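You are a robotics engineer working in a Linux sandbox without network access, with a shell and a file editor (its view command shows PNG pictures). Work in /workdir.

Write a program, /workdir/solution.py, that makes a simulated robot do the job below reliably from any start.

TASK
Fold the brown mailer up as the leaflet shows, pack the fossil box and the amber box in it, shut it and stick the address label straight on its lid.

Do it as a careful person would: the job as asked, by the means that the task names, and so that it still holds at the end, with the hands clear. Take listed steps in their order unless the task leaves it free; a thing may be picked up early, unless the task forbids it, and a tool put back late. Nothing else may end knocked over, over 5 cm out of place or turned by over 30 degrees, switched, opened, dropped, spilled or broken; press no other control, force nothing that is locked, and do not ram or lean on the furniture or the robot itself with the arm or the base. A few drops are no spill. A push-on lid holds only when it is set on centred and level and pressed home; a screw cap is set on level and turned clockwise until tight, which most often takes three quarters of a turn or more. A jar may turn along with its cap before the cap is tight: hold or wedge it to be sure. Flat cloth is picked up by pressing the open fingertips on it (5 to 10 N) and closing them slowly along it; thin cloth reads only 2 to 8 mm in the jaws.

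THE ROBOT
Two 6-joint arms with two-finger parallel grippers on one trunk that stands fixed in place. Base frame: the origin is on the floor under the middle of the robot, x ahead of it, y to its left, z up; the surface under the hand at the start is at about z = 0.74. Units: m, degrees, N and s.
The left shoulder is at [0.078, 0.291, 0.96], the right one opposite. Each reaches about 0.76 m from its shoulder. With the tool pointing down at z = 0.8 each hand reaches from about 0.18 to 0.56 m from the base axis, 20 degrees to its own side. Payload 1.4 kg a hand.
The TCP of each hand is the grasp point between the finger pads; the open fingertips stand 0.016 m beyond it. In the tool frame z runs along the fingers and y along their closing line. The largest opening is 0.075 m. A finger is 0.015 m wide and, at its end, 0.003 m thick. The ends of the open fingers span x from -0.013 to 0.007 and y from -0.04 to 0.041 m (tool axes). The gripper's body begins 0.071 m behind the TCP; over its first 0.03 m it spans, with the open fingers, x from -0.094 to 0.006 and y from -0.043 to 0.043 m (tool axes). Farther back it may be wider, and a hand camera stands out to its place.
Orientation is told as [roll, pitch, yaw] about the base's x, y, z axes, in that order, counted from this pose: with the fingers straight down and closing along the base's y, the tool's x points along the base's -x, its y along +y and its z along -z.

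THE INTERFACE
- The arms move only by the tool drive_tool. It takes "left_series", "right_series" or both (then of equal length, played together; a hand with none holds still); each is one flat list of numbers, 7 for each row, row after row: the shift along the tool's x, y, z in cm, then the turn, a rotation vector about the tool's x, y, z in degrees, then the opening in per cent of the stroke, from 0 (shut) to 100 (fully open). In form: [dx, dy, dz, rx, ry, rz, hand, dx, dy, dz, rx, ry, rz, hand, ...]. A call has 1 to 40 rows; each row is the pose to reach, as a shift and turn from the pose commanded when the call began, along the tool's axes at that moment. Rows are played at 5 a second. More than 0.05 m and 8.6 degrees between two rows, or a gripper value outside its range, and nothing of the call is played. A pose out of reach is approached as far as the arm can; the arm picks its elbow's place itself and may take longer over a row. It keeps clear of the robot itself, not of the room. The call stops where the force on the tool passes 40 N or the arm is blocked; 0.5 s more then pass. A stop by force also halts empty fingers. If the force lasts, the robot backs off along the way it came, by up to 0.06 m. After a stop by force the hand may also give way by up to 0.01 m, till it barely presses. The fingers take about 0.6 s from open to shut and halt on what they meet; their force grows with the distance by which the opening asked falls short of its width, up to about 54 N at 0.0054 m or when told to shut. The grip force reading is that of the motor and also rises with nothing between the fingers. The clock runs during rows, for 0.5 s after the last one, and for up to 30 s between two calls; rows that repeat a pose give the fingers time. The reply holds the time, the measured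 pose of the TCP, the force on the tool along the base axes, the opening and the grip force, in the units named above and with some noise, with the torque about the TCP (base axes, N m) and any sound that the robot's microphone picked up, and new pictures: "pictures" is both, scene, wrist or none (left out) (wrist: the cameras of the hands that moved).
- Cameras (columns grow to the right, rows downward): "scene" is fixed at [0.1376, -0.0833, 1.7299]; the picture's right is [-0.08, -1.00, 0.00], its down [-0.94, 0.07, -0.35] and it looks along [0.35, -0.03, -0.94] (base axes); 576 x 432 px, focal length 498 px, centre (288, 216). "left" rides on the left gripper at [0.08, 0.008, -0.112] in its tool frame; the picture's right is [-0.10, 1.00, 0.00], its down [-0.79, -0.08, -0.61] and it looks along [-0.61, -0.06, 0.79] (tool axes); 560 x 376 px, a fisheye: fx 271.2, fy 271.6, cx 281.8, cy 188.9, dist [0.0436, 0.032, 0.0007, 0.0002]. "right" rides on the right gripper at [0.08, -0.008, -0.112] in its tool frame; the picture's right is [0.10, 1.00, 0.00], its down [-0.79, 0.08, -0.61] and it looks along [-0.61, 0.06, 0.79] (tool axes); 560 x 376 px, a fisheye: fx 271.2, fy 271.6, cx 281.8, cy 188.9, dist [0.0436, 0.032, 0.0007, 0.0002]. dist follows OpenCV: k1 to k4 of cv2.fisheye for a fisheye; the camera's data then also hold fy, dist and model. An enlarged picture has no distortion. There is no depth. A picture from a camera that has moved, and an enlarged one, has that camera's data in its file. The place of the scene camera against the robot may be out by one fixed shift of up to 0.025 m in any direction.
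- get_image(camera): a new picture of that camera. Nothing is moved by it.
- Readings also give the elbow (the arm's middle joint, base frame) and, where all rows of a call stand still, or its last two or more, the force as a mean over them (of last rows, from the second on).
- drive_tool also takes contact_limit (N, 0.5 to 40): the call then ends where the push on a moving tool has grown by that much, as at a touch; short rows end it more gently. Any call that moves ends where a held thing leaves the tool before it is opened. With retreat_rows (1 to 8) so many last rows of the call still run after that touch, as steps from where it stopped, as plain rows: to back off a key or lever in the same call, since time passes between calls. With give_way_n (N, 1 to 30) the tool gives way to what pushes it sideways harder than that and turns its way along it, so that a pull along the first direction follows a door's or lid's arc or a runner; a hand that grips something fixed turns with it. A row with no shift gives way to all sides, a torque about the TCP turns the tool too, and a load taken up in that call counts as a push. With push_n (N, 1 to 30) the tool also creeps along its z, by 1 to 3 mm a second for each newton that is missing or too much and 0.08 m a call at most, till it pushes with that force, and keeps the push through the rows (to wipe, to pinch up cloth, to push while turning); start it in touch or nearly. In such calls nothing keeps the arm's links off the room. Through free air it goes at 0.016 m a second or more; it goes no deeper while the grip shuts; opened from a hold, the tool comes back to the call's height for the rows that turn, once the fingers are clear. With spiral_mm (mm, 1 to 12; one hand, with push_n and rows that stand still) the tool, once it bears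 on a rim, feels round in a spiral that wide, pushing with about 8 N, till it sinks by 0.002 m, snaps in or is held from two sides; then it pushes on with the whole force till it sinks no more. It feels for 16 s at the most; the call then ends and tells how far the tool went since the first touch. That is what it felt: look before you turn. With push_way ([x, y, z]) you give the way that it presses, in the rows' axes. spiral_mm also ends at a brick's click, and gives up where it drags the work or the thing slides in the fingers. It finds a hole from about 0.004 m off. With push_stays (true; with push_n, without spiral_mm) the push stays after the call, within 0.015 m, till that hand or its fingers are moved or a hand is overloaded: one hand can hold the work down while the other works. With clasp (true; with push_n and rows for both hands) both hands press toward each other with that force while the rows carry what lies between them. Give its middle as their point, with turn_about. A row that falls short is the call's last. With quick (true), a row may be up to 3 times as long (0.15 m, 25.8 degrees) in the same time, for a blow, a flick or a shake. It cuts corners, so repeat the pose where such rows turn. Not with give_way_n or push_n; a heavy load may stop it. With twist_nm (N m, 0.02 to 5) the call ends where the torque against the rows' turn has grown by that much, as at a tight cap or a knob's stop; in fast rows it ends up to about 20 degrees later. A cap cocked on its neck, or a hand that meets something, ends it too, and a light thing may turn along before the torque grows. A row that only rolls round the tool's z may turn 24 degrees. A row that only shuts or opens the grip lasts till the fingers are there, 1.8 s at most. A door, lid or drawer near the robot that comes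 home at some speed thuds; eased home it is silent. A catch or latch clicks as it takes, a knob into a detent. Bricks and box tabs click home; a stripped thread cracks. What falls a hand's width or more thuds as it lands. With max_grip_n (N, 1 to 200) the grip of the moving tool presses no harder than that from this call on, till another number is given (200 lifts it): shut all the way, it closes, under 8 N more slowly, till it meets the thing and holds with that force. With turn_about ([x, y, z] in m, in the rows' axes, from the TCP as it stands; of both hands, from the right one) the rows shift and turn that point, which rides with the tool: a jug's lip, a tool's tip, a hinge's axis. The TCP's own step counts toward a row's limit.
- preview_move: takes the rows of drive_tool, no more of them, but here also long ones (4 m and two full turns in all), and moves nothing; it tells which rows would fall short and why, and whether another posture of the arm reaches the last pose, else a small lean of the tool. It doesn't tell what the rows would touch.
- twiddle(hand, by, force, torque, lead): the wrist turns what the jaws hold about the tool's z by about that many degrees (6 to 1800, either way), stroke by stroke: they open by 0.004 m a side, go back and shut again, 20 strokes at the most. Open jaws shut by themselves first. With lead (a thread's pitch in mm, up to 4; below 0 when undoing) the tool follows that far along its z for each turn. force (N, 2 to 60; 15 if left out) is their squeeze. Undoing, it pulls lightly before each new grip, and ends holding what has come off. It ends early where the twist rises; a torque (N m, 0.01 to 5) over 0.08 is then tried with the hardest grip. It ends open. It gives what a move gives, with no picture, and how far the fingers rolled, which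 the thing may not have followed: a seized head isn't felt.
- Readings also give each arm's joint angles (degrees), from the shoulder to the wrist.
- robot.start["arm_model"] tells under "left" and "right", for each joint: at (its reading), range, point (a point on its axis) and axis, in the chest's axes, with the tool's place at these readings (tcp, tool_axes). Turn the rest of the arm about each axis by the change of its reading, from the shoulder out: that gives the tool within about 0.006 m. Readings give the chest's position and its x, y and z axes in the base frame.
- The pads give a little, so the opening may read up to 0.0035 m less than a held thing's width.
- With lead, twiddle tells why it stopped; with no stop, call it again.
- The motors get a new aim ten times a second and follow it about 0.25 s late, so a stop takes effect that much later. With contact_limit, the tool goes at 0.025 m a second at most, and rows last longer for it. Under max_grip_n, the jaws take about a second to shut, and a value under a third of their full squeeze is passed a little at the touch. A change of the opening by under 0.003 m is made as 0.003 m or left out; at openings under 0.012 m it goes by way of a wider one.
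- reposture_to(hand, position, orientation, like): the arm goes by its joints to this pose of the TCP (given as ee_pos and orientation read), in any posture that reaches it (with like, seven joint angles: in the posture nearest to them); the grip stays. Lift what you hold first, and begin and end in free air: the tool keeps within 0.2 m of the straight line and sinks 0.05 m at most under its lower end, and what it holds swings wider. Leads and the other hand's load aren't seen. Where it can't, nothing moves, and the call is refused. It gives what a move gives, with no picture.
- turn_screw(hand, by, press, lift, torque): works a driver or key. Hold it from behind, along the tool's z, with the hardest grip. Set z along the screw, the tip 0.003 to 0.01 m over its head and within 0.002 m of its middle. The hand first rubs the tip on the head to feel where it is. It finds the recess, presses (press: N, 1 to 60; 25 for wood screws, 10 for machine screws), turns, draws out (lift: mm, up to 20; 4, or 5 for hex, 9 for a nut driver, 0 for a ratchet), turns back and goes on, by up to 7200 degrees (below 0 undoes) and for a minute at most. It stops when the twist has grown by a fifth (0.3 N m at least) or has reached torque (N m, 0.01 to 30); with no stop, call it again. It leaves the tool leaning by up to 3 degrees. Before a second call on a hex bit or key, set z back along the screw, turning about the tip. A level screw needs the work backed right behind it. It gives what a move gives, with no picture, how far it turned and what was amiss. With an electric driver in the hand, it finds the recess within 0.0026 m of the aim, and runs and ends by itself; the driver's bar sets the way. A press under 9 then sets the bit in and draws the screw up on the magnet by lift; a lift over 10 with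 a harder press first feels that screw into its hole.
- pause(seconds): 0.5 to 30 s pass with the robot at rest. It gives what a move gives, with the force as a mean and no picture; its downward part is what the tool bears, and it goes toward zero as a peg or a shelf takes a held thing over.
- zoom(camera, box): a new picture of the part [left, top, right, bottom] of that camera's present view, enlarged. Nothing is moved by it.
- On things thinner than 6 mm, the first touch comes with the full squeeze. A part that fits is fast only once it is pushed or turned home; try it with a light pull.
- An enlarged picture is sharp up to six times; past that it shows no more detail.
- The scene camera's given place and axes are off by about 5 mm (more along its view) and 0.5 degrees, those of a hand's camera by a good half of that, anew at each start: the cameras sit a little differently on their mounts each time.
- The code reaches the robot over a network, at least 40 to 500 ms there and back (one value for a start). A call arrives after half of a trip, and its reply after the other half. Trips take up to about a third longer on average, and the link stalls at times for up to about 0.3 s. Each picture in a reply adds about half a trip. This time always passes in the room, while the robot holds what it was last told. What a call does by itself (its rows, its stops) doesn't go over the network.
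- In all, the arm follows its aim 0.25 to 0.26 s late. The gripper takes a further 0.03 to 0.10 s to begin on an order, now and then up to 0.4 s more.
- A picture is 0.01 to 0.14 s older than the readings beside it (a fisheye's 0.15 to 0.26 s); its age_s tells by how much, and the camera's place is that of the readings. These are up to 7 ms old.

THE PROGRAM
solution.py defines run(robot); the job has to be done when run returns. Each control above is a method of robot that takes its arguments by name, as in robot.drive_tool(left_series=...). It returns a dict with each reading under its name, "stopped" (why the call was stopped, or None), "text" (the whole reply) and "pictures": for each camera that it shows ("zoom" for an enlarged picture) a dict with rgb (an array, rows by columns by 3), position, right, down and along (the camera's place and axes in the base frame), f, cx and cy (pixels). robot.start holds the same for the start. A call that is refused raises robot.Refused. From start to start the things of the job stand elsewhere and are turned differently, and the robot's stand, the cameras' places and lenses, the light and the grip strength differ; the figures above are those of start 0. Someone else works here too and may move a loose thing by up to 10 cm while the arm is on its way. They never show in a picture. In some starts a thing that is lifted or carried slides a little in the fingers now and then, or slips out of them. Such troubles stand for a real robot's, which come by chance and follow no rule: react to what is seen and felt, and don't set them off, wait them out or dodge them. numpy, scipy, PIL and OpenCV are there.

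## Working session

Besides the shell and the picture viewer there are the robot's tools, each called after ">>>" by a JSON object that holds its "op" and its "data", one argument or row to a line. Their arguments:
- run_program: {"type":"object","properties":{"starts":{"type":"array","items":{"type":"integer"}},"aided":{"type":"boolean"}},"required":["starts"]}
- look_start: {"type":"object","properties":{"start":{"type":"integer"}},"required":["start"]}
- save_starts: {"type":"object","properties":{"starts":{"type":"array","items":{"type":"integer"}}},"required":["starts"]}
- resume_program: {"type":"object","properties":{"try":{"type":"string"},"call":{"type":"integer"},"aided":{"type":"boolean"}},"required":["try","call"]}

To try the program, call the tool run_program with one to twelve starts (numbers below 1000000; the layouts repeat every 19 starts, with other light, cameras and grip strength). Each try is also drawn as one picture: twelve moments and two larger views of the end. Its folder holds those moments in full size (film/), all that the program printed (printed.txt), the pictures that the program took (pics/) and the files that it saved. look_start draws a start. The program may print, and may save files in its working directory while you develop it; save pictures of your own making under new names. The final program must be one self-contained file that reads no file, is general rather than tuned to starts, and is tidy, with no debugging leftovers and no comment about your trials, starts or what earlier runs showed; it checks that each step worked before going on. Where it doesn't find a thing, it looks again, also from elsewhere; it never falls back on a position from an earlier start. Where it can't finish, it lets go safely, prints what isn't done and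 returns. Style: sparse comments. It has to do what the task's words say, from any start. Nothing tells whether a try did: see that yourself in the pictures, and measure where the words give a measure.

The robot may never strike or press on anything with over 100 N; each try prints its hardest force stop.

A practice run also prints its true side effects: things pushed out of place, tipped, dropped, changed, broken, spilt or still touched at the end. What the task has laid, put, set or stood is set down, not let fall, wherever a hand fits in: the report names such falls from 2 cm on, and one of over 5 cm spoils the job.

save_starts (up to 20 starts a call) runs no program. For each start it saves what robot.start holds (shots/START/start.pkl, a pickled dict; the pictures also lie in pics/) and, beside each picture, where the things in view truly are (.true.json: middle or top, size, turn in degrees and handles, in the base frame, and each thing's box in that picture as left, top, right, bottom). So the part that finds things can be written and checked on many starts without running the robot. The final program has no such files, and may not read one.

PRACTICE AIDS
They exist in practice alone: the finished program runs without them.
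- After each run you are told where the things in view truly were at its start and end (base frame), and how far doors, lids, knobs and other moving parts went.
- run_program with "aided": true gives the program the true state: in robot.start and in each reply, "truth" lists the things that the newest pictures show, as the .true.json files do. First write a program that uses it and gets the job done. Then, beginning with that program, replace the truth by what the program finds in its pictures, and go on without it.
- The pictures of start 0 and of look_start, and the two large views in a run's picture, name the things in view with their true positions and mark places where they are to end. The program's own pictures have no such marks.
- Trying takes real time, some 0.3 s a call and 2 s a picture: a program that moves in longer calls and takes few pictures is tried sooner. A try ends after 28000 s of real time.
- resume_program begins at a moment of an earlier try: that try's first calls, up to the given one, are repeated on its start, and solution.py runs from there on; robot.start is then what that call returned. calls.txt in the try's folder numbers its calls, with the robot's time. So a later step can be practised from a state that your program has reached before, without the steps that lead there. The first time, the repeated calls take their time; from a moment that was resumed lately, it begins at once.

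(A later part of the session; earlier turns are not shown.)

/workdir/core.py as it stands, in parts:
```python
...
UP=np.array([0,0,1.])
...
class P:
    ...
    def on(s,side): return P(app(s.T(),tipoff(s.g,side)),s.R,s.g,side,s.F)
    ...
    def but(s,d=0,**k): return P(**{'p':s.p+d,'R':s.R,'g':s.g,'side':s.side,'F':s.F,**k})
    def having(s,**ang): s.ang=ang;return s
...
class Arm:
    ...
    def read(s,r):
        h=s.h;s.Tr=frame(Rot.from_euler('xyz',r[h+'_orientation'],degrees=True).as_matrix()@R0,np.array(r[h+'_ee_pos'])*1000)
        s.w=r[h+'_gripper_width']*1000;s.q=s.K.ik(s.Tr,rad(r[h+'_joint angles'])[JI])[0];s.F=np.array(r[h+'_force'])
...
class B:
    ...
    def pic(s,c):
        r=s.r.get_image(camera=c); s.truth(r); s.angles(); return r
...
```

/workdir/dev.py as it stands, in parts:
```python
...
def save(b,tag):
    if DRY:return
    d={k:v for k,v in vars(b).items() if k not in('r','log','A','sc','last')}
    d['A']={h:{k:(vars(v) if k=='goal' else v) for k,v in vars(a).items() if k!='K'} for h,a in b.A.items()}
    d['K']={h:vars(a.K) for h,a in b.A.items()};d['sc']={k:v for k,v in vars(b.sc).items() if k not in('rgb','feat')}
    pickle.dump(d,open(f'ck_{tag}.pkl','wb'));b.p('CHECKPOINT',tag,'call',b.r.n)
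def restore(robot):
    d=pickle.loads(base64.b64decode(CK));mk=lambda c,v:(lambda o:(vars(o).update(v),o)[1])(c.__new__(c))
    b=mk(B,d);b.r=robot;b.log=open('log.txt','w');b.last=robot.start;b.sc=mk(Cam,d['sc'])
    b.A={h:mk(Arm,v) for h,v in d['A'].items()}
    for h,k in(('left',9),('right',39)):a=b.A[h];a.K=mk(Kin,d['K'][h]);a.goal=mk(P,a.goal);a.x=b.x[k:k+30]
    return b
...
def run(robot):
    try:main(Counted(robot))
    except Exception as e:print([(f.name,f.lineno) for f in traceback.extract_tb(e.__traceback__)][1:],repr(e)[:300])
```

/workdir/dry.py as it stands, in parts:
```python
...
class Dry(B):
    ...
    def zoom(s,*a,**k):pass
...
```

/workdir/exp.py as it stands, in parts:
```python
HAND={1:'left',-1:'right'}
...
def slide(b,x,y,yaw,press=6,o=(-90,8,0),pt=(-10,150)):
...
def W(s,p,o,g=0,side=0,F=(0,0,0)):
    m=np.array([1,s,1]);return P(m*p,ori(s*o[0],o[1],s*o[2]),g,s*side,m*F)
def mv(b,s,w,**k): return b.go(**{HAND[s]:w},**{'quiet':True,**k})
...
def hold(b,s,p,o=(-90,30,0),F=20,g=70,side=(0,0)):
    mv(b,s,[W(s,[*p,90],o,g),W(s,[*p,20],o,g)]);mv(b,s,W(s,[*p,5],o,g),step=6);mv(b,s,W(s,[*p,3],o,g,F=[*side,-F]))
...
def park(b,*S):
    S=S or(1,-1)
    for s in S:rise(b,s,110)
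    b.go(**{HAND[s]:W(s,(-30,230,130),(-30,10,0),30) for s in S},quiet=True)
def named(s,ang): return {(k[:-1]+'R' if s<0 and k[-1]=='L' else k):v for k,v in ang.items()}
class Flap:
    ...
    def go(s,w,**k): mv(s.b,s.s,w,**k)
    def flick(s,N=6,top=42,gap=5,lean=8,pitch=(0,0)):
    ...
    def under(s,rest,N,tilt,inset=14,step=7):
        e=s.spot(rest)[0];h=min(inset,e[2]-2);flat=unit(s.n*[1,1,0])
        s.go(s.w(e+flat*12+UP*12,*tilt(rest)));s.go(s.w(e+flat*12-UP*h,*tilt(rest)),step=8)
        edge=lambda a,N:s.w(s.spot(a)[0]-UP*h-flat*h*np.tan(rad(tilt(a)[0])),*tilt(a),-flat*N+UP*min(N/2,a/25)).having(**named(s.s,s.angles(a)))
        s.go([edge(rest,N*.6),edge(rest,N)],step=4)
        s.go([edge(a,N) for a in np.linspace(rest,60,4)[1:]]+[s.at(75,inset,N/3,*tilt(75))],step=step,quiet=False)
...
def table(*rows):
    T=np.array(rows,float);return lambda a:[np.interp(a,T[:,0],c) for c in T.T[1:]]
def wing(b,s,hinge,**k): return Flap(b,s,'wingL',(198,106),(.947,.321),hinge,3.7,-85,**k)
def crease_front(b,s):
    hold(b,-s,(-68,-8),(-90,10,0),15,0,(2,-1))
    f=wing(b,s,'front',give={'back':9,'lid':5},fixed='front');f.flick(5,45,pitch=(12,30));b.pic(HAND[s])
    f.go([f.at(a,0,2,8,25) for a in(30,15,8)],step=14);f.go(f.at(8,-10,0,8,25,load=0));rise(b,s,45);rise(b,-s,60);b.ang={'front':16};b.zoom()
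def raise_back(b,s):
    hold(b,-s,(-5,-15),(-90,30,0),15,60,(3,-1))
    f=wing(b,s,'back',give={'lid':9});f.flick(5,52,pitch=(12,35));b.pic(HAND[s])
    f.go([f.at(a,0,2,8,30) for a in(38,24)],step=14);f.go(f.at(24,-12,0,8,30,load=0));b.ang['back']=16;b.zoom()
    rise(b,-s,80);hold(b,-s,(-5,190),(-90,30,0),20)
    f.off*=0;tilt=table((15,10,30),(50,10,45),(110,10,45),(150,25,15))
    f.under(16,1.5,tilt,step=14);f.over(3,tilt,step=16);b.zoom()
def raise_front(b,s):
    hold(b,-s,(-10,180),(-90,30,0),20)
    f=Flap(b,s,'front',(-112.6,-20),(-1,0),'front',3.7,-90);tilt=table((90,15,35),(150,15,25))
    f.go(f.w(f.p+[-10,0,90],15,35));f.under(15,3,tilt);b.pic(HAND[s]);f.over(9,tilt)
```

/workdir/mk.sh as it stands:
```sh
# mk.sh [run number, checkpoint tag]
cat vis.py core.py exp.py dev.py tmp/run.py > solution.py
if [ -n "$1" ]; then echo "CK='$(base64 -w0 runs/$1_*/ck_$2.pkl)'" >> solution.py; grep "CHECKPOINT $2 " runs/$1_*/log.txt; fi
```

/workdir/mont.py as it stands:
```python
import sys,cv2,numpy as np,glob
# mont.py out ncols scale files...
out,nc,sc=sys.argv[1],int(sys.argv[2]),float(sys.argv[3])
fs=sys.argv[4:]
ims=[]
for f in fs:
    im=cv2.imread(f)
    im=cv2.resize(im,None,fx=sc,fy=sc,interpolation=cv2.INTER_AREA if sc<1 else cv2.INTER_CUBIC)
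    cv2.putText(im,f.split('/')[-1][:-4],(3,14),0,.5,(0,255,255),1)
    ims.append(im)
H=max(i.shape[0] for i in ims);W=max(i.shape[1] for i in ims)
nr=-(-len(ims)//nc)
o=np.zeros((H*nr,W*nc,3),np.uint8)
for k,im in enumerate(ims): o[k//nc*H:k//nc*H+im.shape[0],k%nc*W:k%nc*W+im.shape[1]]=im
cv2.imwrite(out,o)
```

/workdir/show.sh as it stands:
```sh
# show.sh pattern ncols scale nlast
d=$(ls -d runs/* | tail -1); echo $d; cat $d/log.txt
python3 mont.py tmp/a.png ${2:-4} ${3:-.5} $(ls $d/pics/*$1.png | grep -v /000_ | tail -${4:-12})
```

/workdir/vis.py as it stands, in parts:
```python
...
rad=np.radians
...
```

>>> {"op": "run_program", "data": {
  "starts": [15],
  "aided": true
}}

```text
start 15: the program ran to its end; ended at 202 s after 110 calls; force stops 0; side effects: none; picture: runs/033_start15/film.png
truly, at the start (base frame, m): brown mailer middle [0.359, -0.015, 0.741], turned -81.0 degrees; fossil box middle [0.484, 0.263, 0.753], turned -87.0 degrees; brown mailer inside top [0.363, -0.015, 0.743], turned -81.0 degrees; amber box middle [0.388, 0.258, 0.753], turned -87.0 degrees; address label middle [0.444, -0.408, 0.815], turned -64.0 degrees; brown mailer right front ear middle [0.295, -0.133, 0.741], turned to -0.0 degrees (shut 90.0, open 0.0); brown mailer left inner wall middle [0.33, 0.163, 0.741], turned to 0.0 degrees (shut 90.0, open 0.0); brown mailer right outer wall middle [0.378, -0.129, 0.741], turned to -0.0 degrees (shut 90.0, open 0.0); brown mailer left wall top middle [0.335, 0.131, 0.741], turned to 0.0 degrees (shut 90.0, open 0.0); brown mailer right wall top middle [0.383, -0.162, 0.741], turned to 0.0 degrees (shut 90.0, open 0.0); brown mailer left outer wall middle [0.341, 0.099, 0.741], turned to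 -0.0 degrees (shut 90.0, open 0.0); brown mailer front wall middle [0.277, -0.028, 0.741], turned to 0.0 degrees (shut 90.0, open 0.0); brown mailer right inner wall middle [0.388, -0.194, 0.741], turned to 0.0 degrees (shut 90.0, open 0.0); swap tray middle [0.436, 0.26, 0.746], turned -87.0 degrees; brown mailer left back ear middle [0.423, 0.103, 0.741], turned to 0.0 degrees (shut 90.0, open 0.0); brown mailer right back ear middle [0.457, -0.107, 0.741], turned to 0.0 degrees (shut 90.0, open 0.0)
truly, at the end (base frame, m): brown mailer middle [0.396, -0.03, 0.742], turned -89.0 degrees; fossil box middle [0.484, 0.263, 0.753], turned -87.0 degrees; brown mailer inside top [0.4, -0.03, 0.743], turned -89.0 degrees; amber box middle [0.388, 0.258, 0.753], turned -87.0 degrees; address label middle [0.444, -0.408, 0.815], turned -64.0 degrees; brown mailer right inner wall middle [0.398, -0.211, 0.742], turned to 0.0 degrees (shut 90.0, open 0.0); brown mailer left inner wall middle [0.394, 0.151, 0.741], turned to 0.0 degrees (shut 90.0, open 0.0); brown mailer right wall top middle [0.398, -0.178, 0.742], turned to -0.0 degrees (shut 90.0, open 0.0); brown mailer left wall top middle [0.395, 0.118, 0.742], turned to -0.0 degrees (shut 90.0, open 0.0); swap tray middle [0.436, 0.26, 0.746], turned -87.0 degrees; brown mailer right outer wall middle [0.398, -0.145, 0.742], turned to 0.0 degrees (shut 90.0, open 0.0); brown mailer left outer wall middle [0.395, 0.086, 0.742], turned to 0.0 degrees (shut 90.0, open 0.0); brown mailer right front ear middle [0.315, -0.137, 0.742], turned to 0.0 degrees (shut 90.0, open 0.0); brown mailer left front ear middle [0.313, 0.075, 0.742], turned to 0.0 degrees (shut 90.0, open 0.0); label feeder middle [0.485, -0.388,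 0.777], turned -64.0 degrees; brown mailer right back ear middle [0.48, -0.135, 0.742], turned to 0.0 degrees (shut 90.0, open 0.0)
truly, parts that move: brown mailer right front ear turns from 90 (shut) to 0 (open) degrees: -0 at the start, -0 to -0 on the way, 0 at the end; brown mailer left inner wall turns from 90 (shut) to 0 (open) degrees: 0 at the start, 0 to 0.1 on the way, 0 at the end; brown mailer right outer wall turns from 90 (shut) to 0 (open) degrees: -0 at the start, -0 to -0 on the way, 0 at the end; brown mailer left wall top turns from 90 (shut) to 0 (open) degrees: 0 at the start, -0.1 to 0 on the way, -0 at the end; brown mailer right wall top turns from 90 (shut) to 0 (open) degrees: 0 at the start, -0.2 to 0 on the way, -0 at the end; brown mailer left outer wall turns from 90 (shut) to 0 (open) degrees: -0 at the start, -0 to -0 on the way, 0 at the end; brown mailer front wall turns from 90 (shut) to 0 (open) degrees: 0 at the start, 0 to 0 on the way, 0 at the end; brown mailer right inner wall turns from 90 (shut) to 0 (open) degrees: 0 at the start, 0 to 0.2 on the way, 0 at the end
```

```bash
cd /workdir; bash show.sh '' 4 .55 12
```

```text
runs/033_start15
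mount left [  76.4    8.3 -110.2] 0.0 0.46064207
mount right [  74.    -7.7 -106.6] 0.29 0.42621693
   t 21.4 [0.332, -0.029, 0.742] -3.0 0 
CHECKPOINT a call 37
 r t 67.8 want [ 198. -106.   -2.] err [2.7 0.3 3.3] rot [ 0.5 -0.2 -0.8] F [-4.9  1.7 -1.9] w 29.8
 r t 69.0 want [ 200.7 -105.7    4.3] err [-32.    7.   -1.8] rot [ 0.7  6.5 -0.1] F [-0.8  0.   0.4] w 29.3
 r t 73.5 want [ 86.  -98.7 188.9] err [-27.    2.5  -2.2] rot [ 0.   6.2 -0.2] F [-0.   0.  -0.9] w 29.3
   t 73.5 [0.332, -0.029, 0.742] -3.0 0 
   t 83.0 [0.332, -0.029, 0.742] -3.0 0 
CHECKPOINT b call 52
 r t 96.5 want [ 198. -106.   -2.] err [3.1 1.2 3.8] rot [ 0.9 -0.5 -0.6] F [-4.9  1.6 -2. ] w 29.8
 r t 97.8 want [ 201.1 -104.8    4.8] err [-35.2   6.9  -0.8] rot [ 0.5  7.5 -0.2] F [-0.4  0.   0.1] w 29.3
 r t 101.4 want [108.3 -97.9 119.2] err [-29.5   3.9  -4.7] rot [-0.1  6.7  0. ] F [ 0.1 -0.6 -0.1] w 29.3
   t 101.4 [0.333, -0.029, 0.741] -3.0 0 
   t 105.1 [0.333, -0.029, 0.741] -3.0 0 
 r t 123.2 want [  87.8 -101.5  127.7] err [-9.3  2.5  0.6] rot [0.4 2.  0.2] F [ 0.  -0.2 -0.6] w 29.3
 r t 127.9 want [ -72.9 -101.5   33. ] err [ 3.5  2.2 -4.5] rot [ 0.2 -0.8  0.5] F [ 0.3 -0.4  0.9] w 29.3
 r t 131.2 want [ -72.9 -101.5   33. ] err [-1.   0.1 -6. ] rot [-0.2 -0.2  0.4] F [ 0.8 -0.8  1.9] w 29.3
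   t 131.2 [0.333, -0.029, 0.742] -3.0 0 
   t 135.6 [0.333, -0.03, 0.742] -3.0 0 
CHECKPOINT c call 81
   t 163.8 [0.396, -0.03, 0.742] 1.0 0 
CHECKPOINT d call 93
 r t 183.4 want [-65.5  20.   44.5] err [25.3  4.   9.7] rot [ 1.2 -5.1 -1.6] F [-1.4 -2.2  3.6] w 29.0
   t 183.4 [0.396, -0.03, 0.742] 1.0 0 
 r t 186.7 want [-10.7  20.   12.2] err [ -8.3 -11.2  -4.2] rot [-2.7  2.  -0.3] F [ 2.   1.9 -8.4] w 29.0
 r t 189.9 want [-10.7  20.   12.2] err [ -8.  -10.1  -3.7] rot [-2.3  2.3 -0.3] F [  1.3   1.7 -10.5] w 29.0
   t 189.9 [0.396, -0.03, 0.741] 1.0 0 
   t 201.8 [0.396, -0.03, 0.742] 1.0 0 
CHECKPOINT e call 110
```

View /workdir/tmp/a.png

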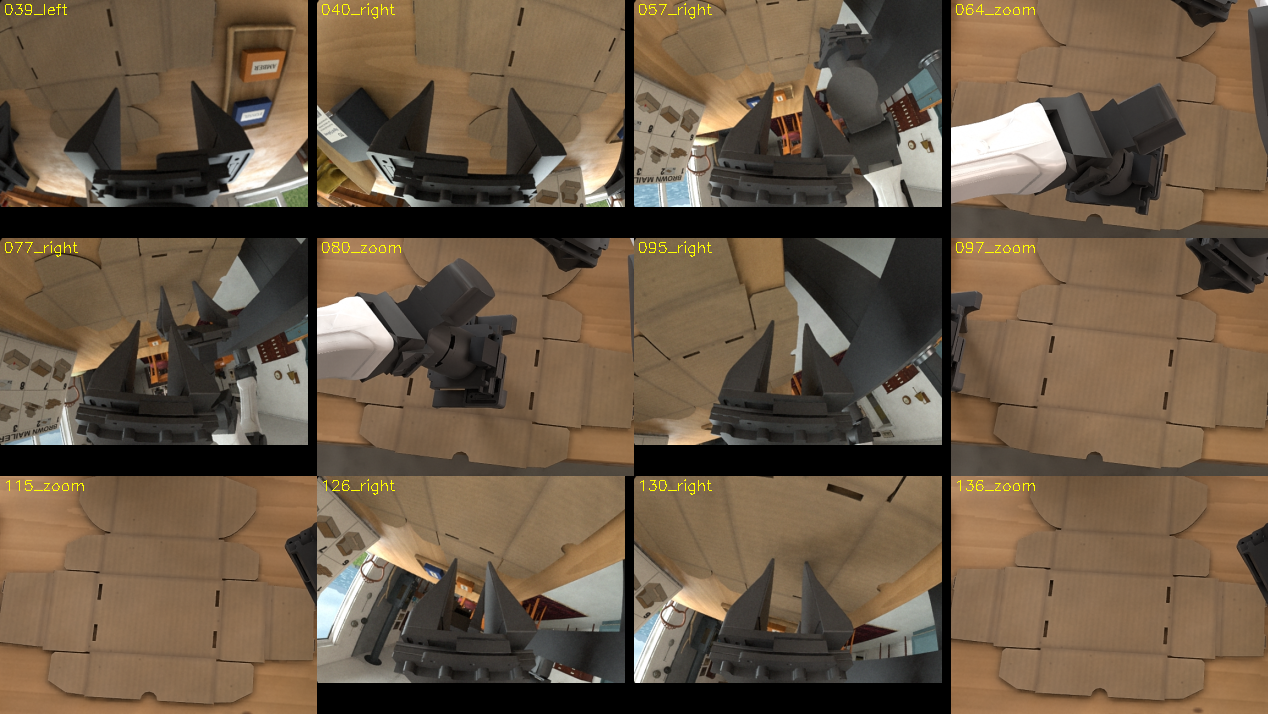

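```bash
cd /workdir; sed -n '35,39p' runs/033_start15/calls.txt; sed -i "s/hinge,3.7,-85,/hinge,3.7,-64,/" exp.py
cat > tmp/run.py <<'E'
def main(robot):
    b=restore(robot)
    crease_front(b,-1);save(b,'b');raise_back(b,-1);park(b);save(b,'c')
    slide(b,390,-30,0,pt=(-25,150));park(b);relocate(b);save(b,'d')
    raise_front(b,-1);park(b);relocate(b);save(b,'e')
E
cat > tmp/d.py <<'E'
exec(open('/workdir/dry.py').read());exec(open('/workdir/tmp/run.py').read())
a=[float(x) for x in sys.argv[1:]];LIMIT=a[0]
def start(r):return Dry(15,(359,-15,9))
def restore(r):
    b=Dry(15,a[1:4]);b.ang=dict(ANG);return b
def relocate(*a):pass
ANG=globals().get('ANG',{})
Arm.here=lambda s:None
main(None)
E
python3 tmp/d.py 3 332 -29 -3 | grep -v "{'out z': ..}"; bash mk.sh 033 a
```

```text
35 47.2 s drive_tool
36 48.9 s drive_tool
37 51.6 s drive_tool
38 55.5 s drive_tool
39 56.8 s drive_tool
hold:36 l [-68.  -8.  20.] {'arm': 32}
under:73 r [ 190.1 -105.2   27.1] {'fing-wingR': 0, 'out z': 75}
under:74 r [  87.8 -101.5  127.7] {'fing-wingR': 0}
over:76 r [ -72.9 -101.5   33. ] {'fing-wingR': 0}
over:79 r [ 105.8 -114.   160.9] {'fing-wingR': 0}
under:73 r [-106.9   20.     2.6] {'fing-front': 1}
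under:74 r [-65.5  20.   44.5] {'fing-front': 0}
over:76 r [-10.7  20.   12.2] {'fing-front': 1}
over:79 r [-79.8  20.   80.9] {'fing-front': 1}
CHECKPOINT a call 37
```

>>> {"op": "resume_program", "data": {
  "try": "runs/033_start15",
  "call": 37,
  "aided": true
}}

```text
start 15: the program ran to its end; ended at 201 s after 73 calls; force stops 0; side effects: none; picture: runs/034_start15/film.png
truly, at the start (base frame, m): brown mailer middle [0.359, -0.015, 0.741], turned -81.0 degrees; fossil box middle [0.484, 0.263, 0.753], turned -87.0 degrees; brown mailer inside top [0.363, -0.015, 0.743], turned -81.0 degrees; amber box middle [0.388, 0.258, 0.753], turned -87.0 degrees; address label middle [0.444, -0.408, 0.815], turned -64.0 degrees; brown mailer right front ear middle [0.295, -0.133, 0.741], turned to -0.0 degrees (shut 90.0, open 0.0); brown mailer left inner wall middle [0.33, 0.163, 0.741], turned to 0.0 degrees (shut 90.0, open 0.0); brown mailer right outer wall middle [0.378, -0.129, 0.741], turned to -0.0 degrees (shut 90.0, open 0.0); brown mailer left wall top middle [0.335, 0.131, 0.741], turned to 0.0 degrees (shut 90.0, open 0.0); brown mailer right wall top middle [0.383, -0.162, 0.741], turned to 0.0 degrees (shut 90.0, open 0.0); brown mailer left outer wall middle [0.341, 0.099, 0.741], turned to -0.0 degrees (shut 90.0, open 0.0); brown mailer front wall middle [0.277, -0.028, 0.741], turned to 0.0 degrees (shut 90.0, open 0.0); brown mailer right inner wall middle [0.388, -0.194, 0.741], turned to 0.0 degrees (shut 90.0, open 0.0); swap tray middle [0.436, 0.26, 0.746], turned -87.0 degrees; brown mailer left back ear middle [0.423, 0.103, 0.741], turned to 0.0 degrees (shut 90.0, open 0.0); brown mailer right back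 ear middle [0.457, -0.107, 0.741], turned to 0.0 degrees (shut 90.0, open 0.0)
truly, at the end (base frame, m): brown mailer middle [0.397, -0.03, 0.742], turned -90.0 degrees; fossil box middle [0.484, 0.263, 0.753], turned -87.0 degrees; brown mailer inside top [0.401, -0.03, 0.743], turned -90.0 degrees; amber box middle [0.388, 0.258, 0.753], turned -87.0 degrees; address label middle [0.444, -0.408, 0.815], turned -64.0 degrees; brown mailer right inner wall middle [0.397, -0.211, 0.742], turned to 0.1 degrees (shut 90.0, open 0.0); brown mailer left inner wall middle [0.396, 0.15, 0.741], turned to 0.0 degrees (shut 90.0, open 0.0); brown mailer right wall top middle [0.397, -0.179, 0.742], turned to -0.1 degrees (shut 90.0, open 0.0); brown mailer left wall top middle [0.396, 0.118, 0.742], turned to -0.0 degrees (shut 90.0, open 0.0); swap tray middle [0.436, 0.26, 0.746], turned -87.0 degrees; brown mailer right lid wing middle [0.467, -0.125, 0.851], turned to 19.0 degrees (shut 90.0, open 0.0); brown mailer left lid wing middle [0.474, 0.066, 0.85], turned to -0.1 degrees (shut 90.0, open 0.0); brown mailer right outer wall middle [0.397, -0.146, 0.742], turned to 0.0 degrees (shut 90.0, open 0.0); brown mailer left outer wall middle [0.396, 0.085, 0.742], turned to 0.0 degrees (shut 90.0, open 0.0); brown mailer right back ear middle [0.46, -0.136, 0.768], turned to -0.9 degrees (shut 90.0, open 0.0); brown mailer right front ear middle [0.315, -0.137, 0.742], turned to 0.0 degrees (shut 90.0, open 0.0)
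truly, parts that move: brown mailer right front ear turns from 90 (shut) to 0 (open) degrees: -0 at the start, -0 to -0 on the way, 0 at the end; brown mailer left inner wall turns from 90 (shut) to 0 (open) degrees: 0 at the start, 0 to 0.1 on the way, 0 at the end; brown mailer right outer wall turns from 90 (shut) to 0 (open) degrees: -0 at the start, -0 to 0.2 on the way, 0 at the end; brown mailer left wall top turns from 90 (shut) to 0 (open) degrees: 0 at the start, -0.1 to 0 on the way, -0 at the end; brown mailer right wall top turns from 90 (shut) to 0 (open) degrees: 0 at the start, -0.2 to 0 on the way, -0.1 at the end; brown mailer left outer wall turns from 90 (shut) to 0 (open) degrees: -0 at the start, -0.1 to 0.2 on the way, 0 at the end; brown mailer front wall turns from 90 (shut) to 0 (open) degrees: 0 at the start, 0 to 0.4 on the way, 0 at the end; brown mailer right inner wall turns from 90 (shut) to 0 (open) degrees: 0 at the start, 0 to 0.2 on the way, 0.1 at the end
```

```bash
cd /workdir; bash show.sh '' 4 .55 12
```

```text
runs/034_start15
 r t 67.1 want [ 198. -106.   -2.] err [3.3 0.1 3.3] rot [ 0.9 -0.6 -0.5] F [-4.9  1.7 -1.9] w 29.8
 r t 68.4 want [ 201.3 -105.9    4.3] err [-1.5  0.7  0.1] rot [ 0.5  0.5 -0.4] F [-4.5  1.5  0.4] w 29.8
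 r t 72.8 want [ 117.1 -105.2  190.7] err [-30.8   2.   -9. ] rot [0.1 7.3 0.2] F [ 0.  -0.   0.4] w 29.3
   t 72.8 [0.333, -0.029, 0.742] -3.0 0 
   t 82.4 [0.333, -0.029, 0.742] -3.0 0 
CHECKPOINT b call 15
 r t 95.7 want [ 198. -106.   -2.] err [3.4 0.3 3.3] rot [ 0.8 -0.8 -0.2] F [-4.9  1.7 -1.8] w 29.8
 r t 96.9 want [ 201.4 -105.7    4.3] err [-1.   0.7  1.1] rot [ 0.3  0.4 -0.2] F [-4.5  1.5  0.1] w 29.8
 r t 100.4 want [ 142.8 -105.   120.6] err [-1.9 -0.2  0.9] rot [-0.1  0.4 -0.3] F [-3.1  1.4 -2.2] w 29.4
   t 100.4 [0.333, -0.029, 0.741] -3.0 0 back=42 lid=14 wingR=14
   t 104.1 [0.333, -0.029, 0.741] -3.0 0 back=15 wingR=1
 r t 122.0 want [  87.8 -101.5  127.7] err [10.  -2.5  6.2] rot [ 0.  -2.7 -0.5] F [-2.   1.4 -1.6] w 29.4
 r t 126.7 want [ -72.9 -101.5   33. ] err [ 7.4  3.  -1.3] rot [ 0.2 -1.3  0.3] F [-0.5 -0.3 -1. ] w 29.3
 r t 129.9 want [ -72.9 -101.5   33. ] err [ 3.9 -0.3 -4.3] rot [-0.4 -1.2  0.2] F [-0.3 -0.7  0.9] w 29.3
   t 129.9 [0.332, -0.029, 0.742] -3.0 0 earBL=-8 lid=31 earBR=-8 wingR=40
   t 134.4 [0.332, -0.029, 0.742] -3.0 0 lid=13 wingR=19
CHECKPOINT c call 44
   t 162.9 [0.397, -0.03, 0.742] 0.0 0 wingR=19
CHECKPOINT d call 56
 r t 182.4 want [-65.5  20.   44.5] err [25.5  2.8  9.7] rot [ 1.1 -5.2 -1.6] F [-1.3 -1.7  3.2] w 29.4
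   t 182.4 [0.397, -0.03, 0.742] 0.0 0 back=72 lid=13
 r t 185.7 want [-10.7  20.   12.2] err [ -8.  -12.2  -4.3] rot [-2.7  2.2 -0.2] F [ 1.9  2.  -8.5] w 29.4
 r t 188.9 want [-10.7  20.   12.2] err [ -7.7 -10.8  -3.8] rot [-2.1  2.4 -0.1] F [  1.2   1.9 -10.6] w 29.1
   t 188.9 [0.397, -0.03, 0.741] 0.0 0 back=72 lid=13
   t 200.8 [0.397, -0.03, 0.742] 0.0 0 wingR=19
CHECKPOINT e call 73
```

```bash
cd /workdir
cat > tmp/run.py <<'E'
ANG={'back':72,'lid':13}
def main(robot):
    b=restore(robot);s=-1
    hold(b,-s,(-5,190),(-90,30,0),20)
    def at(a,r,lean,pitch,M):
        u=np.array([np.cos(rad(a)),0,np.sin(rad(a))]);t=np.array([-u[2],0,u[0]])
        return W(s,np.array([54,45,1.4])+r*u-4*t,(-90,pitch,-lean),0,F=M/r*t).having(back=max(a,72),lid=13*(a<100))
    mv(b,s,[at(60,200,15,35,0).but([0,-60,0]),at(60,140,15,35,0).but([0,-40,0]),at(62,135,20,35,0),at(75,130,25,35,50),at(95,125,25,35,170),at(112,110,25,30,220)],step=16,quiet=False);b.pic(HAND[s])
    for A in([(118,80,25,25,230),(122,55,25,20,240)],[(135,52,20,15,300)],[(150,52,10,10,400)],[(160,52,5,5,500)],[(165,52,0,5,800)],[(170,52,0,5,1200)]):
        mv(b,s,[at(*k) for k in A],step=7,quiet=False,hold=2);b.pic(HAND[s])
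    mv(b,s,[at(a,r,25,30,0) for a,r in((150,52),(130,55),(120,80),(105,120),(80,135),(70,135))]+[at(70,200,15,35,0).but([0,-60,0])],step=16)
    park(b);relocate(b);save(b,'f')
E
python3 tmp/d.py 3 397 -30 0 | grep -v "{'out z': ..}"; bash mk.sh 034 d; grep -c . runs/034_start15/calls.txt; sed -n '36,39p;92,94p' runs/034_start15/calls.txt
```

```text
main:-306 r [ 16.5 -45.  104.9] {'IK': -1, 'q4': 0, 'elbow': 17}
main:-303 r [ 126.2 -105.   188. ] {'IK': -1, 'q4': 0, 'elbow': 17}
rise:34 r [ 126.2 -105.   193. ] {'IK': -1, 'q4': 0, 'elbow': 24}
park:42 r [ -30. -230.  130.] {'IK': -1, 'q4': 0, 'elbow': 17}
CHECKPOINT d call 56
110
36 48.9 s drive_tool
37 51.6 s drive_tool
38 55.5 s drive_tool
39 56.7 s drive_tool
92 162.9 s drive_tool
93 163.0 s zoom
94 167.1 s drive_tool
```

```bash
cd /workdir; python3 - <<'E'
s=open('dev.py').read()
s=s.replace("    pickle.dump(d,","    d['calls']=b.r.n;pickle.dump(d,").replace("b.last=robot.start;","b.last=robot.start;robot.n=d.get('calls',81);")
open('dev.py','w').write(s)
s=open('tmp/run.py').read()
s=s.replace("at(60,200,15,35,0).but([0,-60,0]),at(60,140,15,35,0).but([0,-40,0])","at(62,140,5,35,0).but([0,-100,0]),at(62,135,15,35,0).but([0,-40,0])").replace("at(70,200,15,35,0).but([0,-60,0])","at(65,140,5,35,0).but([0,-100,0])")
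open('tmp/run.py','w').write(s)
E
python3 tmp/d.py 3 332 -30 -3 | grep -v "{'out z': ..}"; bash mk.sh 034 c
```

```text
main:-303 r [ 116.8 -145.   126.6] {'q4': 4}
CHECKPOINT c call 44
```

>>> {"op": "resume_program", "data": {
  "try": "runs/034_start15",
  "call": 81,
  "aided": true
}}

```text
start 15: the program ran to its end; ended at 186 s after 22 calls; force stops 0; side effects: none; picture: runs/035_start15/film.png
truly, at the start (base frame, m): brown mailer middle [0.359, -0.015, 0.741], turned -81.0 degrees; fossil box middle [0.484, 0.263, 0.753], turned -87.0 degrees; brown mailer inside top [0.363, -0.015, 0.743], turned -81.0 degrees; amber box middle [0.388, 0.258, 0.753], turned -87.0 degrees; address label middle [0.444, -0.408, 0.815], turned -64.0 degrees; brown mailer right front ear middle [0.295, -0.133, 0.741], turned to -0.0 degrees (shut 90.0, open 0.0); brown mailer left inner wall middle [0.33, 0.163, 0.741], turned to 0.0 degrees (shut 90.0, open 0.0); brown mailer right outer wall middle [0.378, -0.129, 0.741], turned to -0.0 degrees (shut 90.0, open 0.0); brown mailer left wall top middle [0.335, 0.131, 0.741], turned to 0.0 degrees (shut 90.0, open 0.0); brown mailer right wall top middle [0.383, -0.162, 0.741], turned to 0.0 degrees (shut 90.0, open 0.0); brown mailer left outer wall middle [0.341, 0.099, 0.741], turned to -0.0 degrees (shut 90.0, open 0.0); brown mailer front wall middle [0.277, -0.028, 0.741], turned to 0.0 degrees (shut 90.0, open 0.0); brown mailer right inner wall middle [0.388, -0.194, 0.741], turned to 0.0 degrees (shut 90.0, open 0.0); swap tray middle [0.436, 0.26, 0.746], turned -87.0 degrees; brown mailer left back ear middle [0.423, 0.103, 0.741], turned to 0.0 degrees (shut 90.0, open 0.0);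 brown mailer right back ear middle [0.457, -0.107, 0.741], turned to 0.0 degrees (shut 90.0, open 0.0)
truly, at the end (base frame, m): brown mailer middle [0.332, -0.029, 0.741], turned -93.0 degrees; fossil box middle [0.484, 0.263, 0.753], turned -87.0 degrees; brown mailer inside top [0.336, -0.03, 0.743], turned -93.0 degrees; amber box middle [0.388, 0.258, 0.753], turned -87.0 degrees; address label middle [0.444, -0.408, 0.815], turned -64.0 degrees; brown mailer right lid wing middle [0.342, -0.126, 0.843], turned to 13.9 degrees (shut 90.0, open 0.0); brown mailer left lid wing middle [0.356, 0.066, 0.845], turned to -0.1 degrees (shut 90.0, open 0.0); brown mailer right inner wall middle [0.324, -0.21, 0.742], turned to 0.2 degrees (shut 90.0, open 0.0); brown mailer left inner wall middle [0.341, 0.151, 0.741], turned to 0.1 degrees (shut 90.0, open 0.0); brown mailer right wall top middle [0.325, -0.178, 0.742], turned to -0.2 degrees (shut 90.0, open 0.0); brown mailer left wall top middle [0.339, 0.119, 0.742], turned to -0.1 degrees (shut 90.0, open 0.0); brown mailer right outer wall middle [0.327, -0.145, 0.742], turned to 0.0 degrees (shut 90.0, open 0.0); brown mailer left outer wall middle [0.338, 0.086, 0.742], turned to 0.0 degrees (shut 90.0, open 0.0); brown mailer right back ear middle [0.391, -0.134, 0.771], turned to -34.3 degrees (shut 90.0, open 0.0); brown mailer right front ear middle [0.245, -0.132, 0.742], turned to 0.0 degrees (shut 90.0, open 0.0); swap tray middle [0.436, 0.26, 0.746], turned -87.0 degrees
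truly, parts that move: brown mailer right front ear turns from 90 (shut) to 0 (open) degrees: -0 at the start, -0 to -0 on the way, 0 at the end; brown mailer left inner wall turns from 90 (shut) to 0 (open) degrees: 0 at the start, 0 to 0.1 on the way, 0.1 at the end; brown mailer right outer wall turns from 90 (shut) to 0 (open) degrees: -0 at the start, -0 to 0.2 on the way, 0 at the end; brown mailer left wall top turns from 90 (shut) to 0 (open) degrees: 0 at the start, -0.1 to 0 on the way, -0.1 at the end; brown mailer right wall top turns from 90 (shut) to 0 (open) degrees: 0 at the start, -0.2 to 0 on the way, -0.2 at the end; brown mailer left outer wall turns from 90 (shut) to 0 (open) degrees: -0 at the start, -0.1 to 0.2 on the way, 0 at the end; brown mailer front wall turns from 90 (shut) to 0 (open) degrees: 0 at the start, 0 to 0.4 on the way, -0 at the end; brown mailer right inner wall turns from 90 (shut) to 0 (open) degrees: 0 at the start, 0 to 0.2 on the way, 0.2 at the end
```

```bash
cd /workdir; bash show.sh '' 4 .55 12
```

```text
runs/035_start15
 r t 157.4 want [ 16.5 -45.  104.9] err [-11.5  -0.1   3.4] rot [-0.6  2.7 -0.2] F [-0.2 -0.2 -1.4] w 0.0
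   t 157.4 [0.332, -0.029, 0.742] -3.0 0 back=110 lid=15 wingR=19
 r t 160.4 want [ 28.2 -45.   50.2] err [-30.2  -3.9   3.5] rot [-1.7  7.  -0.7] F [ 1.3 -0.6 -1. ] w 0.0
   t 160.4 [0.332, -0.029, 0.742] -3.0 0 back=135 lid=16 wingR=19
 r t 162.1 want [ 20.1 -45.   41. ] err [-26.   -2.4   7.4] rot [-1.   5.9 -0.9] F [-0.5 -0.4 -5.5] w 0.0
   t 162.1 [0.332, -0.029, 0.742] -3.0 0 back=138 earBL=-4 lid=23 earBR=-5 wingR=19
 r t 163.9 want [ 11.  -45.   30.9] err [-21.9  -0.8   9. ] rot [ 0.1  4.8 -1. ] F [ -0.8  -0.4 -11. ] w 0.0
   t 163.9 [0.332, -0.029, 0.741] -3.0 0 back=143 earBL=-13 lid=34 earBR=-13 wingR=19
 r t 165.5 want [  6.5 -45.   22.9] err [-20.    0.1   8.6] rot [ 0.3  4.9 -0.7] F [ -0.2  -0.7 -14. ] w 0.0
   t 165.5 [0.332, -0.029, 0.741] -3.0 0 back=146 lid=48 earBR=-21 wingR=12
 r t 167.3 want [  4.8 -45.   18.7] err [-20.7   1.6  10.2] rot [ 0.9  5.3 -0.7] F [ -0.2  -0.8 -21.9] w 0.0
   t 167.3 [0.332, -0.029, 0.741] -3.0 0 back=150 lid=43 earBR=-30 wingR=10
 r t 169.4 want [  3.5 -45.   14.4] err [-25.4   0.1   5.7] rot [ 0.2  5.9 -0.8] F [  0.2  -1.  -27.2] w 0.0
   t 169.4 [0.332, -0.029, 0.741] -3.0 0 back=156 lid=35 earBR=-51 wingR=7
   t 185.6 [0.332, -0.029, 0.741] -3.0 0 earBR=-34 wingR=14
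CHECKPOINT f call 103
```

```bash
cd /workdir
cat >> exp.py <<'E'
def side_flap(b,s): return Flap(b,s,'innerL',(0,207.2),(0,1),'outerL',2.44,0,{'topL':7,'innerL':6})
def roll(b,s,pitch=30):
    f=side_flap(b,s);f.flick(5,55);b.pic(HAND[s])
    f.go([f.at(a,0,2,8) for a in(40,26)],step=14);f.go(f.at(26,-12,0,8,load=0));b.ang.update(named(s,{'outerL':18}));b.zoom()
    f.off*=0;f.under(18,2,table((18,15,10),(60,15,pitch)),step=14);b.pic(HAND[s])
    u=lambda a:np.array([0,np.cos(rad(a)),np.sin(rad(a))])
    ang=lambda al,ph:named(s,{'outerL':al,'topL':ph/2,'innerL':ph/2})
    def wall(al,ph,r,X=0): return np.array([X,85.6,1.4])+59.1*u(al)+6.8*u(al+ph/2)+r*u(al+ph)
    fork=lambda al,ph,g,F=0:W(s,wall(al,ph,8,15),(0,pitch,al+ph-90),g,0,[0,F,0]).having(**ang(al,ph))
    mv(b,s,[f.at(85,20,0,5,pitch),fork(88,0,20)],step=10);mv(b,s,fork(88,0,0),max_grip_n=20,hold=2,quiet=False);b.pic(HAND[s])
    for ph in((10,20),(30,40),(50,60)):mv(b,s,[fork(88,p,0,1) for p in ph],quiet=False);b.pic(HAND[s])
    mv(b,s,[fork(85,30,0),fork(70,25,0),fork(70,25,30),fork(70,25,30),fork(70,25,30).but(UP*70)]);b.zoom();save(b,'g')
    def at(al,ph,r=38,back=0,M=90):
        p=wall(al,ph,r)+2*u(al+ph-90);F=M/r*u(al+ph+90);lean=15*min(1,(180-ph)/60)
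        g=(87.5-p[1])/np.cos(rad(lean))
        if back:F=np.array([0,-1,F[2]])
        return W(s,p,(0,pitch,-lean),np.clip(g+(0 if back else 8),0,75) if ph>50 else 0,-1,F).having(**ang(al,ph))
    w=at(35,20,M=0).having(**ang(48,22));mv(b,s,[w.but([0,20,70]),w])
    for path in([(50,22,38,0,20),(70,25,38,0,30),(88,30,38,0,40)],[(90,45),(90,60)],[(90,80),(90,95)],[(90,110,38,1,150),(90,125,38,1,200),(90,140,38,1,200)],[(90,155,38,1,200),(90,170,38,1,200)]):
        mv(b,s,[at(*k) for k in path],step=7,quiet=False);b.pic(HAND[s])
    w=at(90,180,38,1,0).on(0);mv(b,s,w.but(g=0),max_grip_n=25,hold=3,quiet=False);b.pic(HAND[s])
    w=w.but(g=25,F=(0,0,0));mv(b,s,[w,w,w.but([-30,0,70])],step=10);park(b,s);b.zoom()
E
cat > tmp/run.py <<'E'
def main(robot):
    b=restore(robot);robot.n=93;b.ang={};s=1
    hold(b,-s,(-5,45),(-90,30,0),20,30);roll(b,s)
E
python3 tmp/d.py 1 396 -30 1 | grep -v "{'out z': ..}"; bash mk.sh 033 d
```

```text
CHECKPOINT d call 93Traceback (most recent call last):
  File "/workdir/tmp/d.py", line 9, in <module>
    main(None)
    ~~~~^^^^^^
  File "<string>", line 2, in main
AttributeError: 'NoneType' object has no attribute 'n' and no __dict__ for setting new attributes
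```

```bash
cd /workdir; sed -i 's/^main(None)/main(type("R",(),{})())/' tmp/d.py; python3 tmp/d.py 1 396 -30 1 | grep -v "{'out z': ..}"; bash mk.sh 033 d
```

```text
under:73 l [  0.  197.5  25. ] {'fing-innerL': 0, 'out z': 64}
under:74 l [  0.  113.4 105.3] {'fing-innerL': 0}
roll:107 l [15.  88.2 75.3] {'fing-innerL': 0, 'arm': 45}
roll:107 l [15.  88.2 75.3] {'fing-innerL': 0, 'arm': 45}
roll:108 l [15.  84.2 74.8] {'fing-innerL': 0, 'arm': 13}
roll:108 l [15.  80.6 73.2] {'fing-innerL': 0, 'arm': 3}
roll:108 l [15.  77.7 70.7] {'fing-innerL': 0, 'IK': -1, 'q4': 0, 'elbow': 31, 'arm': 1}
roll:109 l [ 15.  106.  141.6] {'IK': -1, 'fing-innerL': 0, 'q4': 0, 'elbow': 39, 'arm': 8}
roll:117 l [  0.   70.1 101.6] {'fing-innerL': 0}
roll:117 l [ 0.  50.3 87.1] {'arm': 43}
roll:117 l [ 0.  42.6 63.8] {'arm': 33}
roll:117 l [ 0.  53.3 35. ] {'arm': 21}
roll:117 l [ 0.  70.3 24. ] {'fing-outerL': 1, 'arm': 21}
roll:118 l [ 0.  82.2 22.5] {'fing-topL': 0, 'fing-innerL': 0, 'arm': 22}
roll:119 l [-30.   82.2  92.5] {'arm': 21}
CHECKPOINT d call 93
```

```bash
cd /workdir; python3 - <<'E'
s=open('exp.py').read()
a=s.index("    fork=lambda");b=s.index("    def at(al,ph,r=38")
s=s[:a]+'''    fork=lambda al,ph,g,F=0:W(s,wall(al,ph,8,10),(0,pitch,al+ph-90),g,0,-F*u(al+90)).having(**ang(al,ph))
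    mv(b,s,[f.at(80,20,0,10,pitch),fork(80,0,20)],step=10);mv(b,s,fork(80,0,0),max_grip_n=20,hold=2);mv(b,s,[fork(65,0,0),fork(50,0,0)],quiet=False);b.pic(HAND[s])
    for ph in((10,20),(30,40),(50,65)):mv(b,s,[fork(50,p,0,3) for p in ph],quiet=False);b.pic(HAND[s])
    mv(b,s,[fork(45,30,0),fork(45,30,30),fork(45,30,30),fork(45,30,30).but([0,20,70])]);b.zoom();save(b,'g')
'''+s[b:]
s=s.replace("w=at(35,20,M=0).having(**ang(48,22))","w=at(28,25,M=0).having(**ang(40,28))").replace("[(50,22,38,0,20),(70,25,38,0,30),(88,30,38,0,40)]","[(45,28,38,0,20),(70,30,38,0,30),(88,35,38,0,40)]")
open('exp.py','w').write(s)
E
sed -i 's/(-5,45),(-90,30,0)/(-5,58),(-90,42,0)/' tmp/run.py;python3 tmp/d.py -1 396 -30 1 | grep -v "{'out z': ..}"; bash mk.sh 033 d
```

```text
CHECKPOINT d call 93
```

>>> {"op": "resume_program", "data": {
  "try": "runs/033_start15",
  "call": 93,
  "aided": true
}}

```text
start 15: the program ran to its end; ended at 237 s after 47 calls; force stops 0; side effects: swap box is still touched; picture: runs/036_start15/film.png
truly, at the start (base frame, m): brown mailer middle [0.359, -0.015, 0.741], turned -81.0 degrees; fossil box middle [0.484, 0.263, 0.753], turned -87.0 degrees; brown mailer inside top [0.363, -0.015, 0.743], turned -81.0 degrees; amber box middle [0.388, 0.258, 0.753], turned -87.0 degrees; address label middle [0.444, -0.408, 0.815], turned -64.0 degrees; brown mailer right front ear middle [0.295, -0.133, 0.741], turned to -0.0 degrees (shut 90.0, open 0.0); brown mailer left inner wall middle [0.33, 0.163, 0.741], turned to 0.0 degrees (shut 90.0, open 0.0); brown mailer right outer wall middle [0.378, -0.129, 0.741], turned to -0.0 degrees (shut 90.0, open 0.0); brown mailer left wall top middle [0.335, 0.131, 0.741],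 turned to 0.0 degrees (shut 90.0, open 0.0); brown mailer right wall top middle [0.383, -0.162, 0.741], turned to 0.0 degrees (shut 90.0, open 0.0); brown mailer left outer wall middle [0.341, 0.099, 0.741], turned to -0.0 degrees (shut 90.0, open 0.0); brown mailer front wall middle [0.277, -0.028, 0.741], turned to 0.0 degrees (shut 90.0, open 0.0); brown mailer right inner wall middle [0.388, -0.194, 0.741], turned to 0.0 degrees (shut 90.0, open 0.0); swap tray middle [0.436, 0.26, 0.746], turned -87.0 degrees; brown mailer left back ear middle [0.423, 0.103, 0.741], turned to 0.0 degrees (shut 90.0, open 0.0); brown mailer right back ear middle [0.457, -0.107, 0.741], turned to 0.0 degrees (shut 90.0, open 0.0)
truly, at the end (base frame, m): brown mailer middle [0.397, -0.029, 0.741], turned -89.0 degrees; fossil box middle [0.484, 0.263, 0.753], turned -87.0 degrees; brown mailer inside top [0.401, -0.029, 0.743], turned -89.0 degrees; amber box middle [0.388, 0.258, 0.753], turned -87.0 degrees; address label middle [0.444, -0.408, 0.815], turned -64.0 degrees; brown mailer right outer wall middle [0.398, -0.145, 0.742], turned to 0.1 degrees (shut 90.0, open 0.0); brown mailer right wall top middle [0.399, -0.178, 0.742], turned to -0.0 degrees (shut 90.0, open 0.0); brown mailer right front ear middle [0.316, -0.136, 0.742], turned to 0.0 degrees (shut 90.0, open 0.0); brown mailer right back ear middle [0.48, -0.134, 0.742], turned to 0.0 degrees (shut 90.0, open 0.0); brown mailer front wall middle [0.314, -0.03, 0.742], turned to 0.0 degrees (shut 90.0, open 0.0); brown mailer right inner wall middle [0.399, -0.21, 0.742], turned to 0.0 degrees (shut 90.0, open 0.0); brown mailer back wall middle [0.48, -0.028, 0.742], turned to 0.0 degrees (shut 90.0, open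 0.0); brown mailer left inner wall middle [0.394, 0.151, 0.743], turned to -1.6 degrees (shut 90.0, open 0.0); brown mailer left wall top middle [0.395, 0.119, 0.742], turned to 3.4 degrees (shut 90.0, open 0.0); swap tray middle [0.436, 0.26, 0.746], turned -87.0 degrees; brown mailer right lid wing middle [0.564, -0.123, 0.742], turned to 0.0 degrees (shut 90.0, open 0.0)
truly, parts that move: brown mailer right front ear turns from 90 (shut) to 0 (open) degrees: -0 at the start, -0 to -0 on the way, 0 at the end; brown mailer left inner wall turns from 90 (shut) to 0 (open) degrees: 0 at the start, -1.6 to 0.1 on the way, -1.6 at the end; brown mailer right outer wall turns from 90 (shut) to 0 (open) degrees: -0 at the start, -0 to 0.1 on the way, 0.1 at the end; brown mailer left wall top turns from 90 (shut) to 0 (open) degrees: 0 at the start, -0.1 to 3.4 on the way, 3.4 at the end; brown mailer right wall top turns from 90 (shut) to 0 (open) degrees: 0 at the start, -0.2 to 0 on the way, -0 at the end; brown mailer left outer wall turns from 90 (shut) to 0 (open) degrees: -0 at the start, -0 to 1.9 on the way, 0.2 at the end; brown mailer front wall turns from 90 (shut) to 0 (open) degrees: 0 at the start, 0 to 0 on the way, 0 at the end; brown mailer right inner wall turns from 90 (shut) to 0 (open) degrees: 0 at the start, 0 to 0.2 on the way, 0 at the end
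```

```bash
cd /workdir; bash show.sh '' 5 .45 15
```

```text
runs/036_start15
 l t 179.8 want [ -0.  207.2  -2. ] err [-2.   0.5  1.5] rot [-0.6  0.9  0.4] F [ 0.3 -5.2 -1.9] w 29.8
 l t 181.0 want [ -2.  207.7   2.5] err [ 0.4 -0.   1.6] rot [-0.2  0.4  0.1] F [ 0.  -5.1 -0.4] w 29.8
 l t 184.3 want [ -1.6 154.3 104.7] err [  3.2 -17.1  -4.7] rot [-3.2 -0.4 -0.1] F [-0.2  0.4  1.6] w 29.4
   t 184.3 [0.397, -0.029, 0.741] 1.0 0 innerL=-2 topL=3
   t 188.0 [0.397, -0.029, 0.741] 1.0 0 innerL=-2 topL=3
 l t 196.4 want [ -0.  113.4 105.3] err [-0.5 -6.9 -3. ] rot [-1.3  0.1 -0.5] F [-1.5  1.1  3.2] w 29.4
   t 196.4 [0.397, -0.029, 0.741] 1.0 0 innerL=-2 topL=3
 l t 203.7 want [ 10.  133.1  58. ] err [ 1.2 -0.6 -1.9] rot [0.2 0.6 0.2] F [-1.8  2.1  2.8] w 0.0
   t 203.7 [0.397, -0.029, 0.741] 1.0 0 innerL=-2 topL=3
 l t 205.7 want [ 10.  129.7  60.1] err [ -8.5  17.  -13.3] rot [3.5 2.5 1.3] F [-1.   0.6  1.6] w 0.0
   t 205.7 [0.397, -0.029, 0.741] 1.0 0 innerL=-2 topL=3
 l t 207.7 want [ 10.  125.9  61.1] err [-12.2  20.  -12.9] rot [3.6 2.9 0.8] F [-0.8  0.1  2.4] w 0.0
   t 207.7 [0.397, -0.029, 0.741] 1.0 0 innerL=-2 topL=3
 l t 210.0 want [ 10.  121.1  60.7] err [-9.  15.  -9.1] rot [2.7 2.6 0.3] F [-0.3 -0.2  1.6] w 0.0
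   t 210.0 [0.397, -0.029, 0.741] 1.0 0 innerL=-2 topL=3
   t 214.0 [0.397, -0.029, 0.741] 1.0 0 innerL=-2 topL=3
CHECKPOINT g call 123
 l t 220.3 want [ -0.   66.8 100. ] err [-1.8 -4.4 -2.5] rot [-0.5  0.5 -0.4] F [-0.7  0.7  1.6] w 0.0
   t 220.3 [0.397, -0.029, 0.741] 1.0 0 topL=3
 l t 222.1 want [-0.  50.3 87.1] err [-6.2 -0.9 -8.2] rot [ 0.3  1.7 -0.6] F [-0.9  1.   1.9] w 47.0
   t 222.1 [0.397, -0.029, 0.741] 1.0 0 topL=3
 l t 223.9 want [-0.  42.6 63.8] err [ -8.9   9.4 -14.6] rot [2.3 2.5 0.1] F [-1.2  1.3  2.6] w 54.1
   t 223.9 [0.397, -0.029, 0.741] 1.0 0 innerL=-2 topL=3
 l t 226.0 want [-0.  53.3 35. ] err [-12.4   4.4 -14.3] rot [ 1.2  2.9 -0.7] F [-0.9  1.   2.9] w 35.0
   t 226.0 [0.397, -0.029, 0.741] 1.0 0 innerL=-2 topL=3
 l t 227.6 want [-0.  70.3 24. ] err [-2.3 -5.5 -3.9] rot [-1.2  0.8 -0.4] F [-0.9  0.8  2.4] w 17.0
   t 227.6 [0.397, -0.029, 0.741] 1.0 0 innerL=-2 topL=3
 l t 229.6 want [ 0.  82.2 22.5] err [ 0.9 -8.5 -0.4] rot [-1.5 -0.2 -0.6] F [-0.7  0.5  1.8] w 0.0
   t 229.6 [0.397, -0.029, 0.741] 1.0 0 innerL=-2 topL=3
   t 236.3 [0.397, -0.029, 0.741] 1.0 0 innerL=-2 topL=3
```

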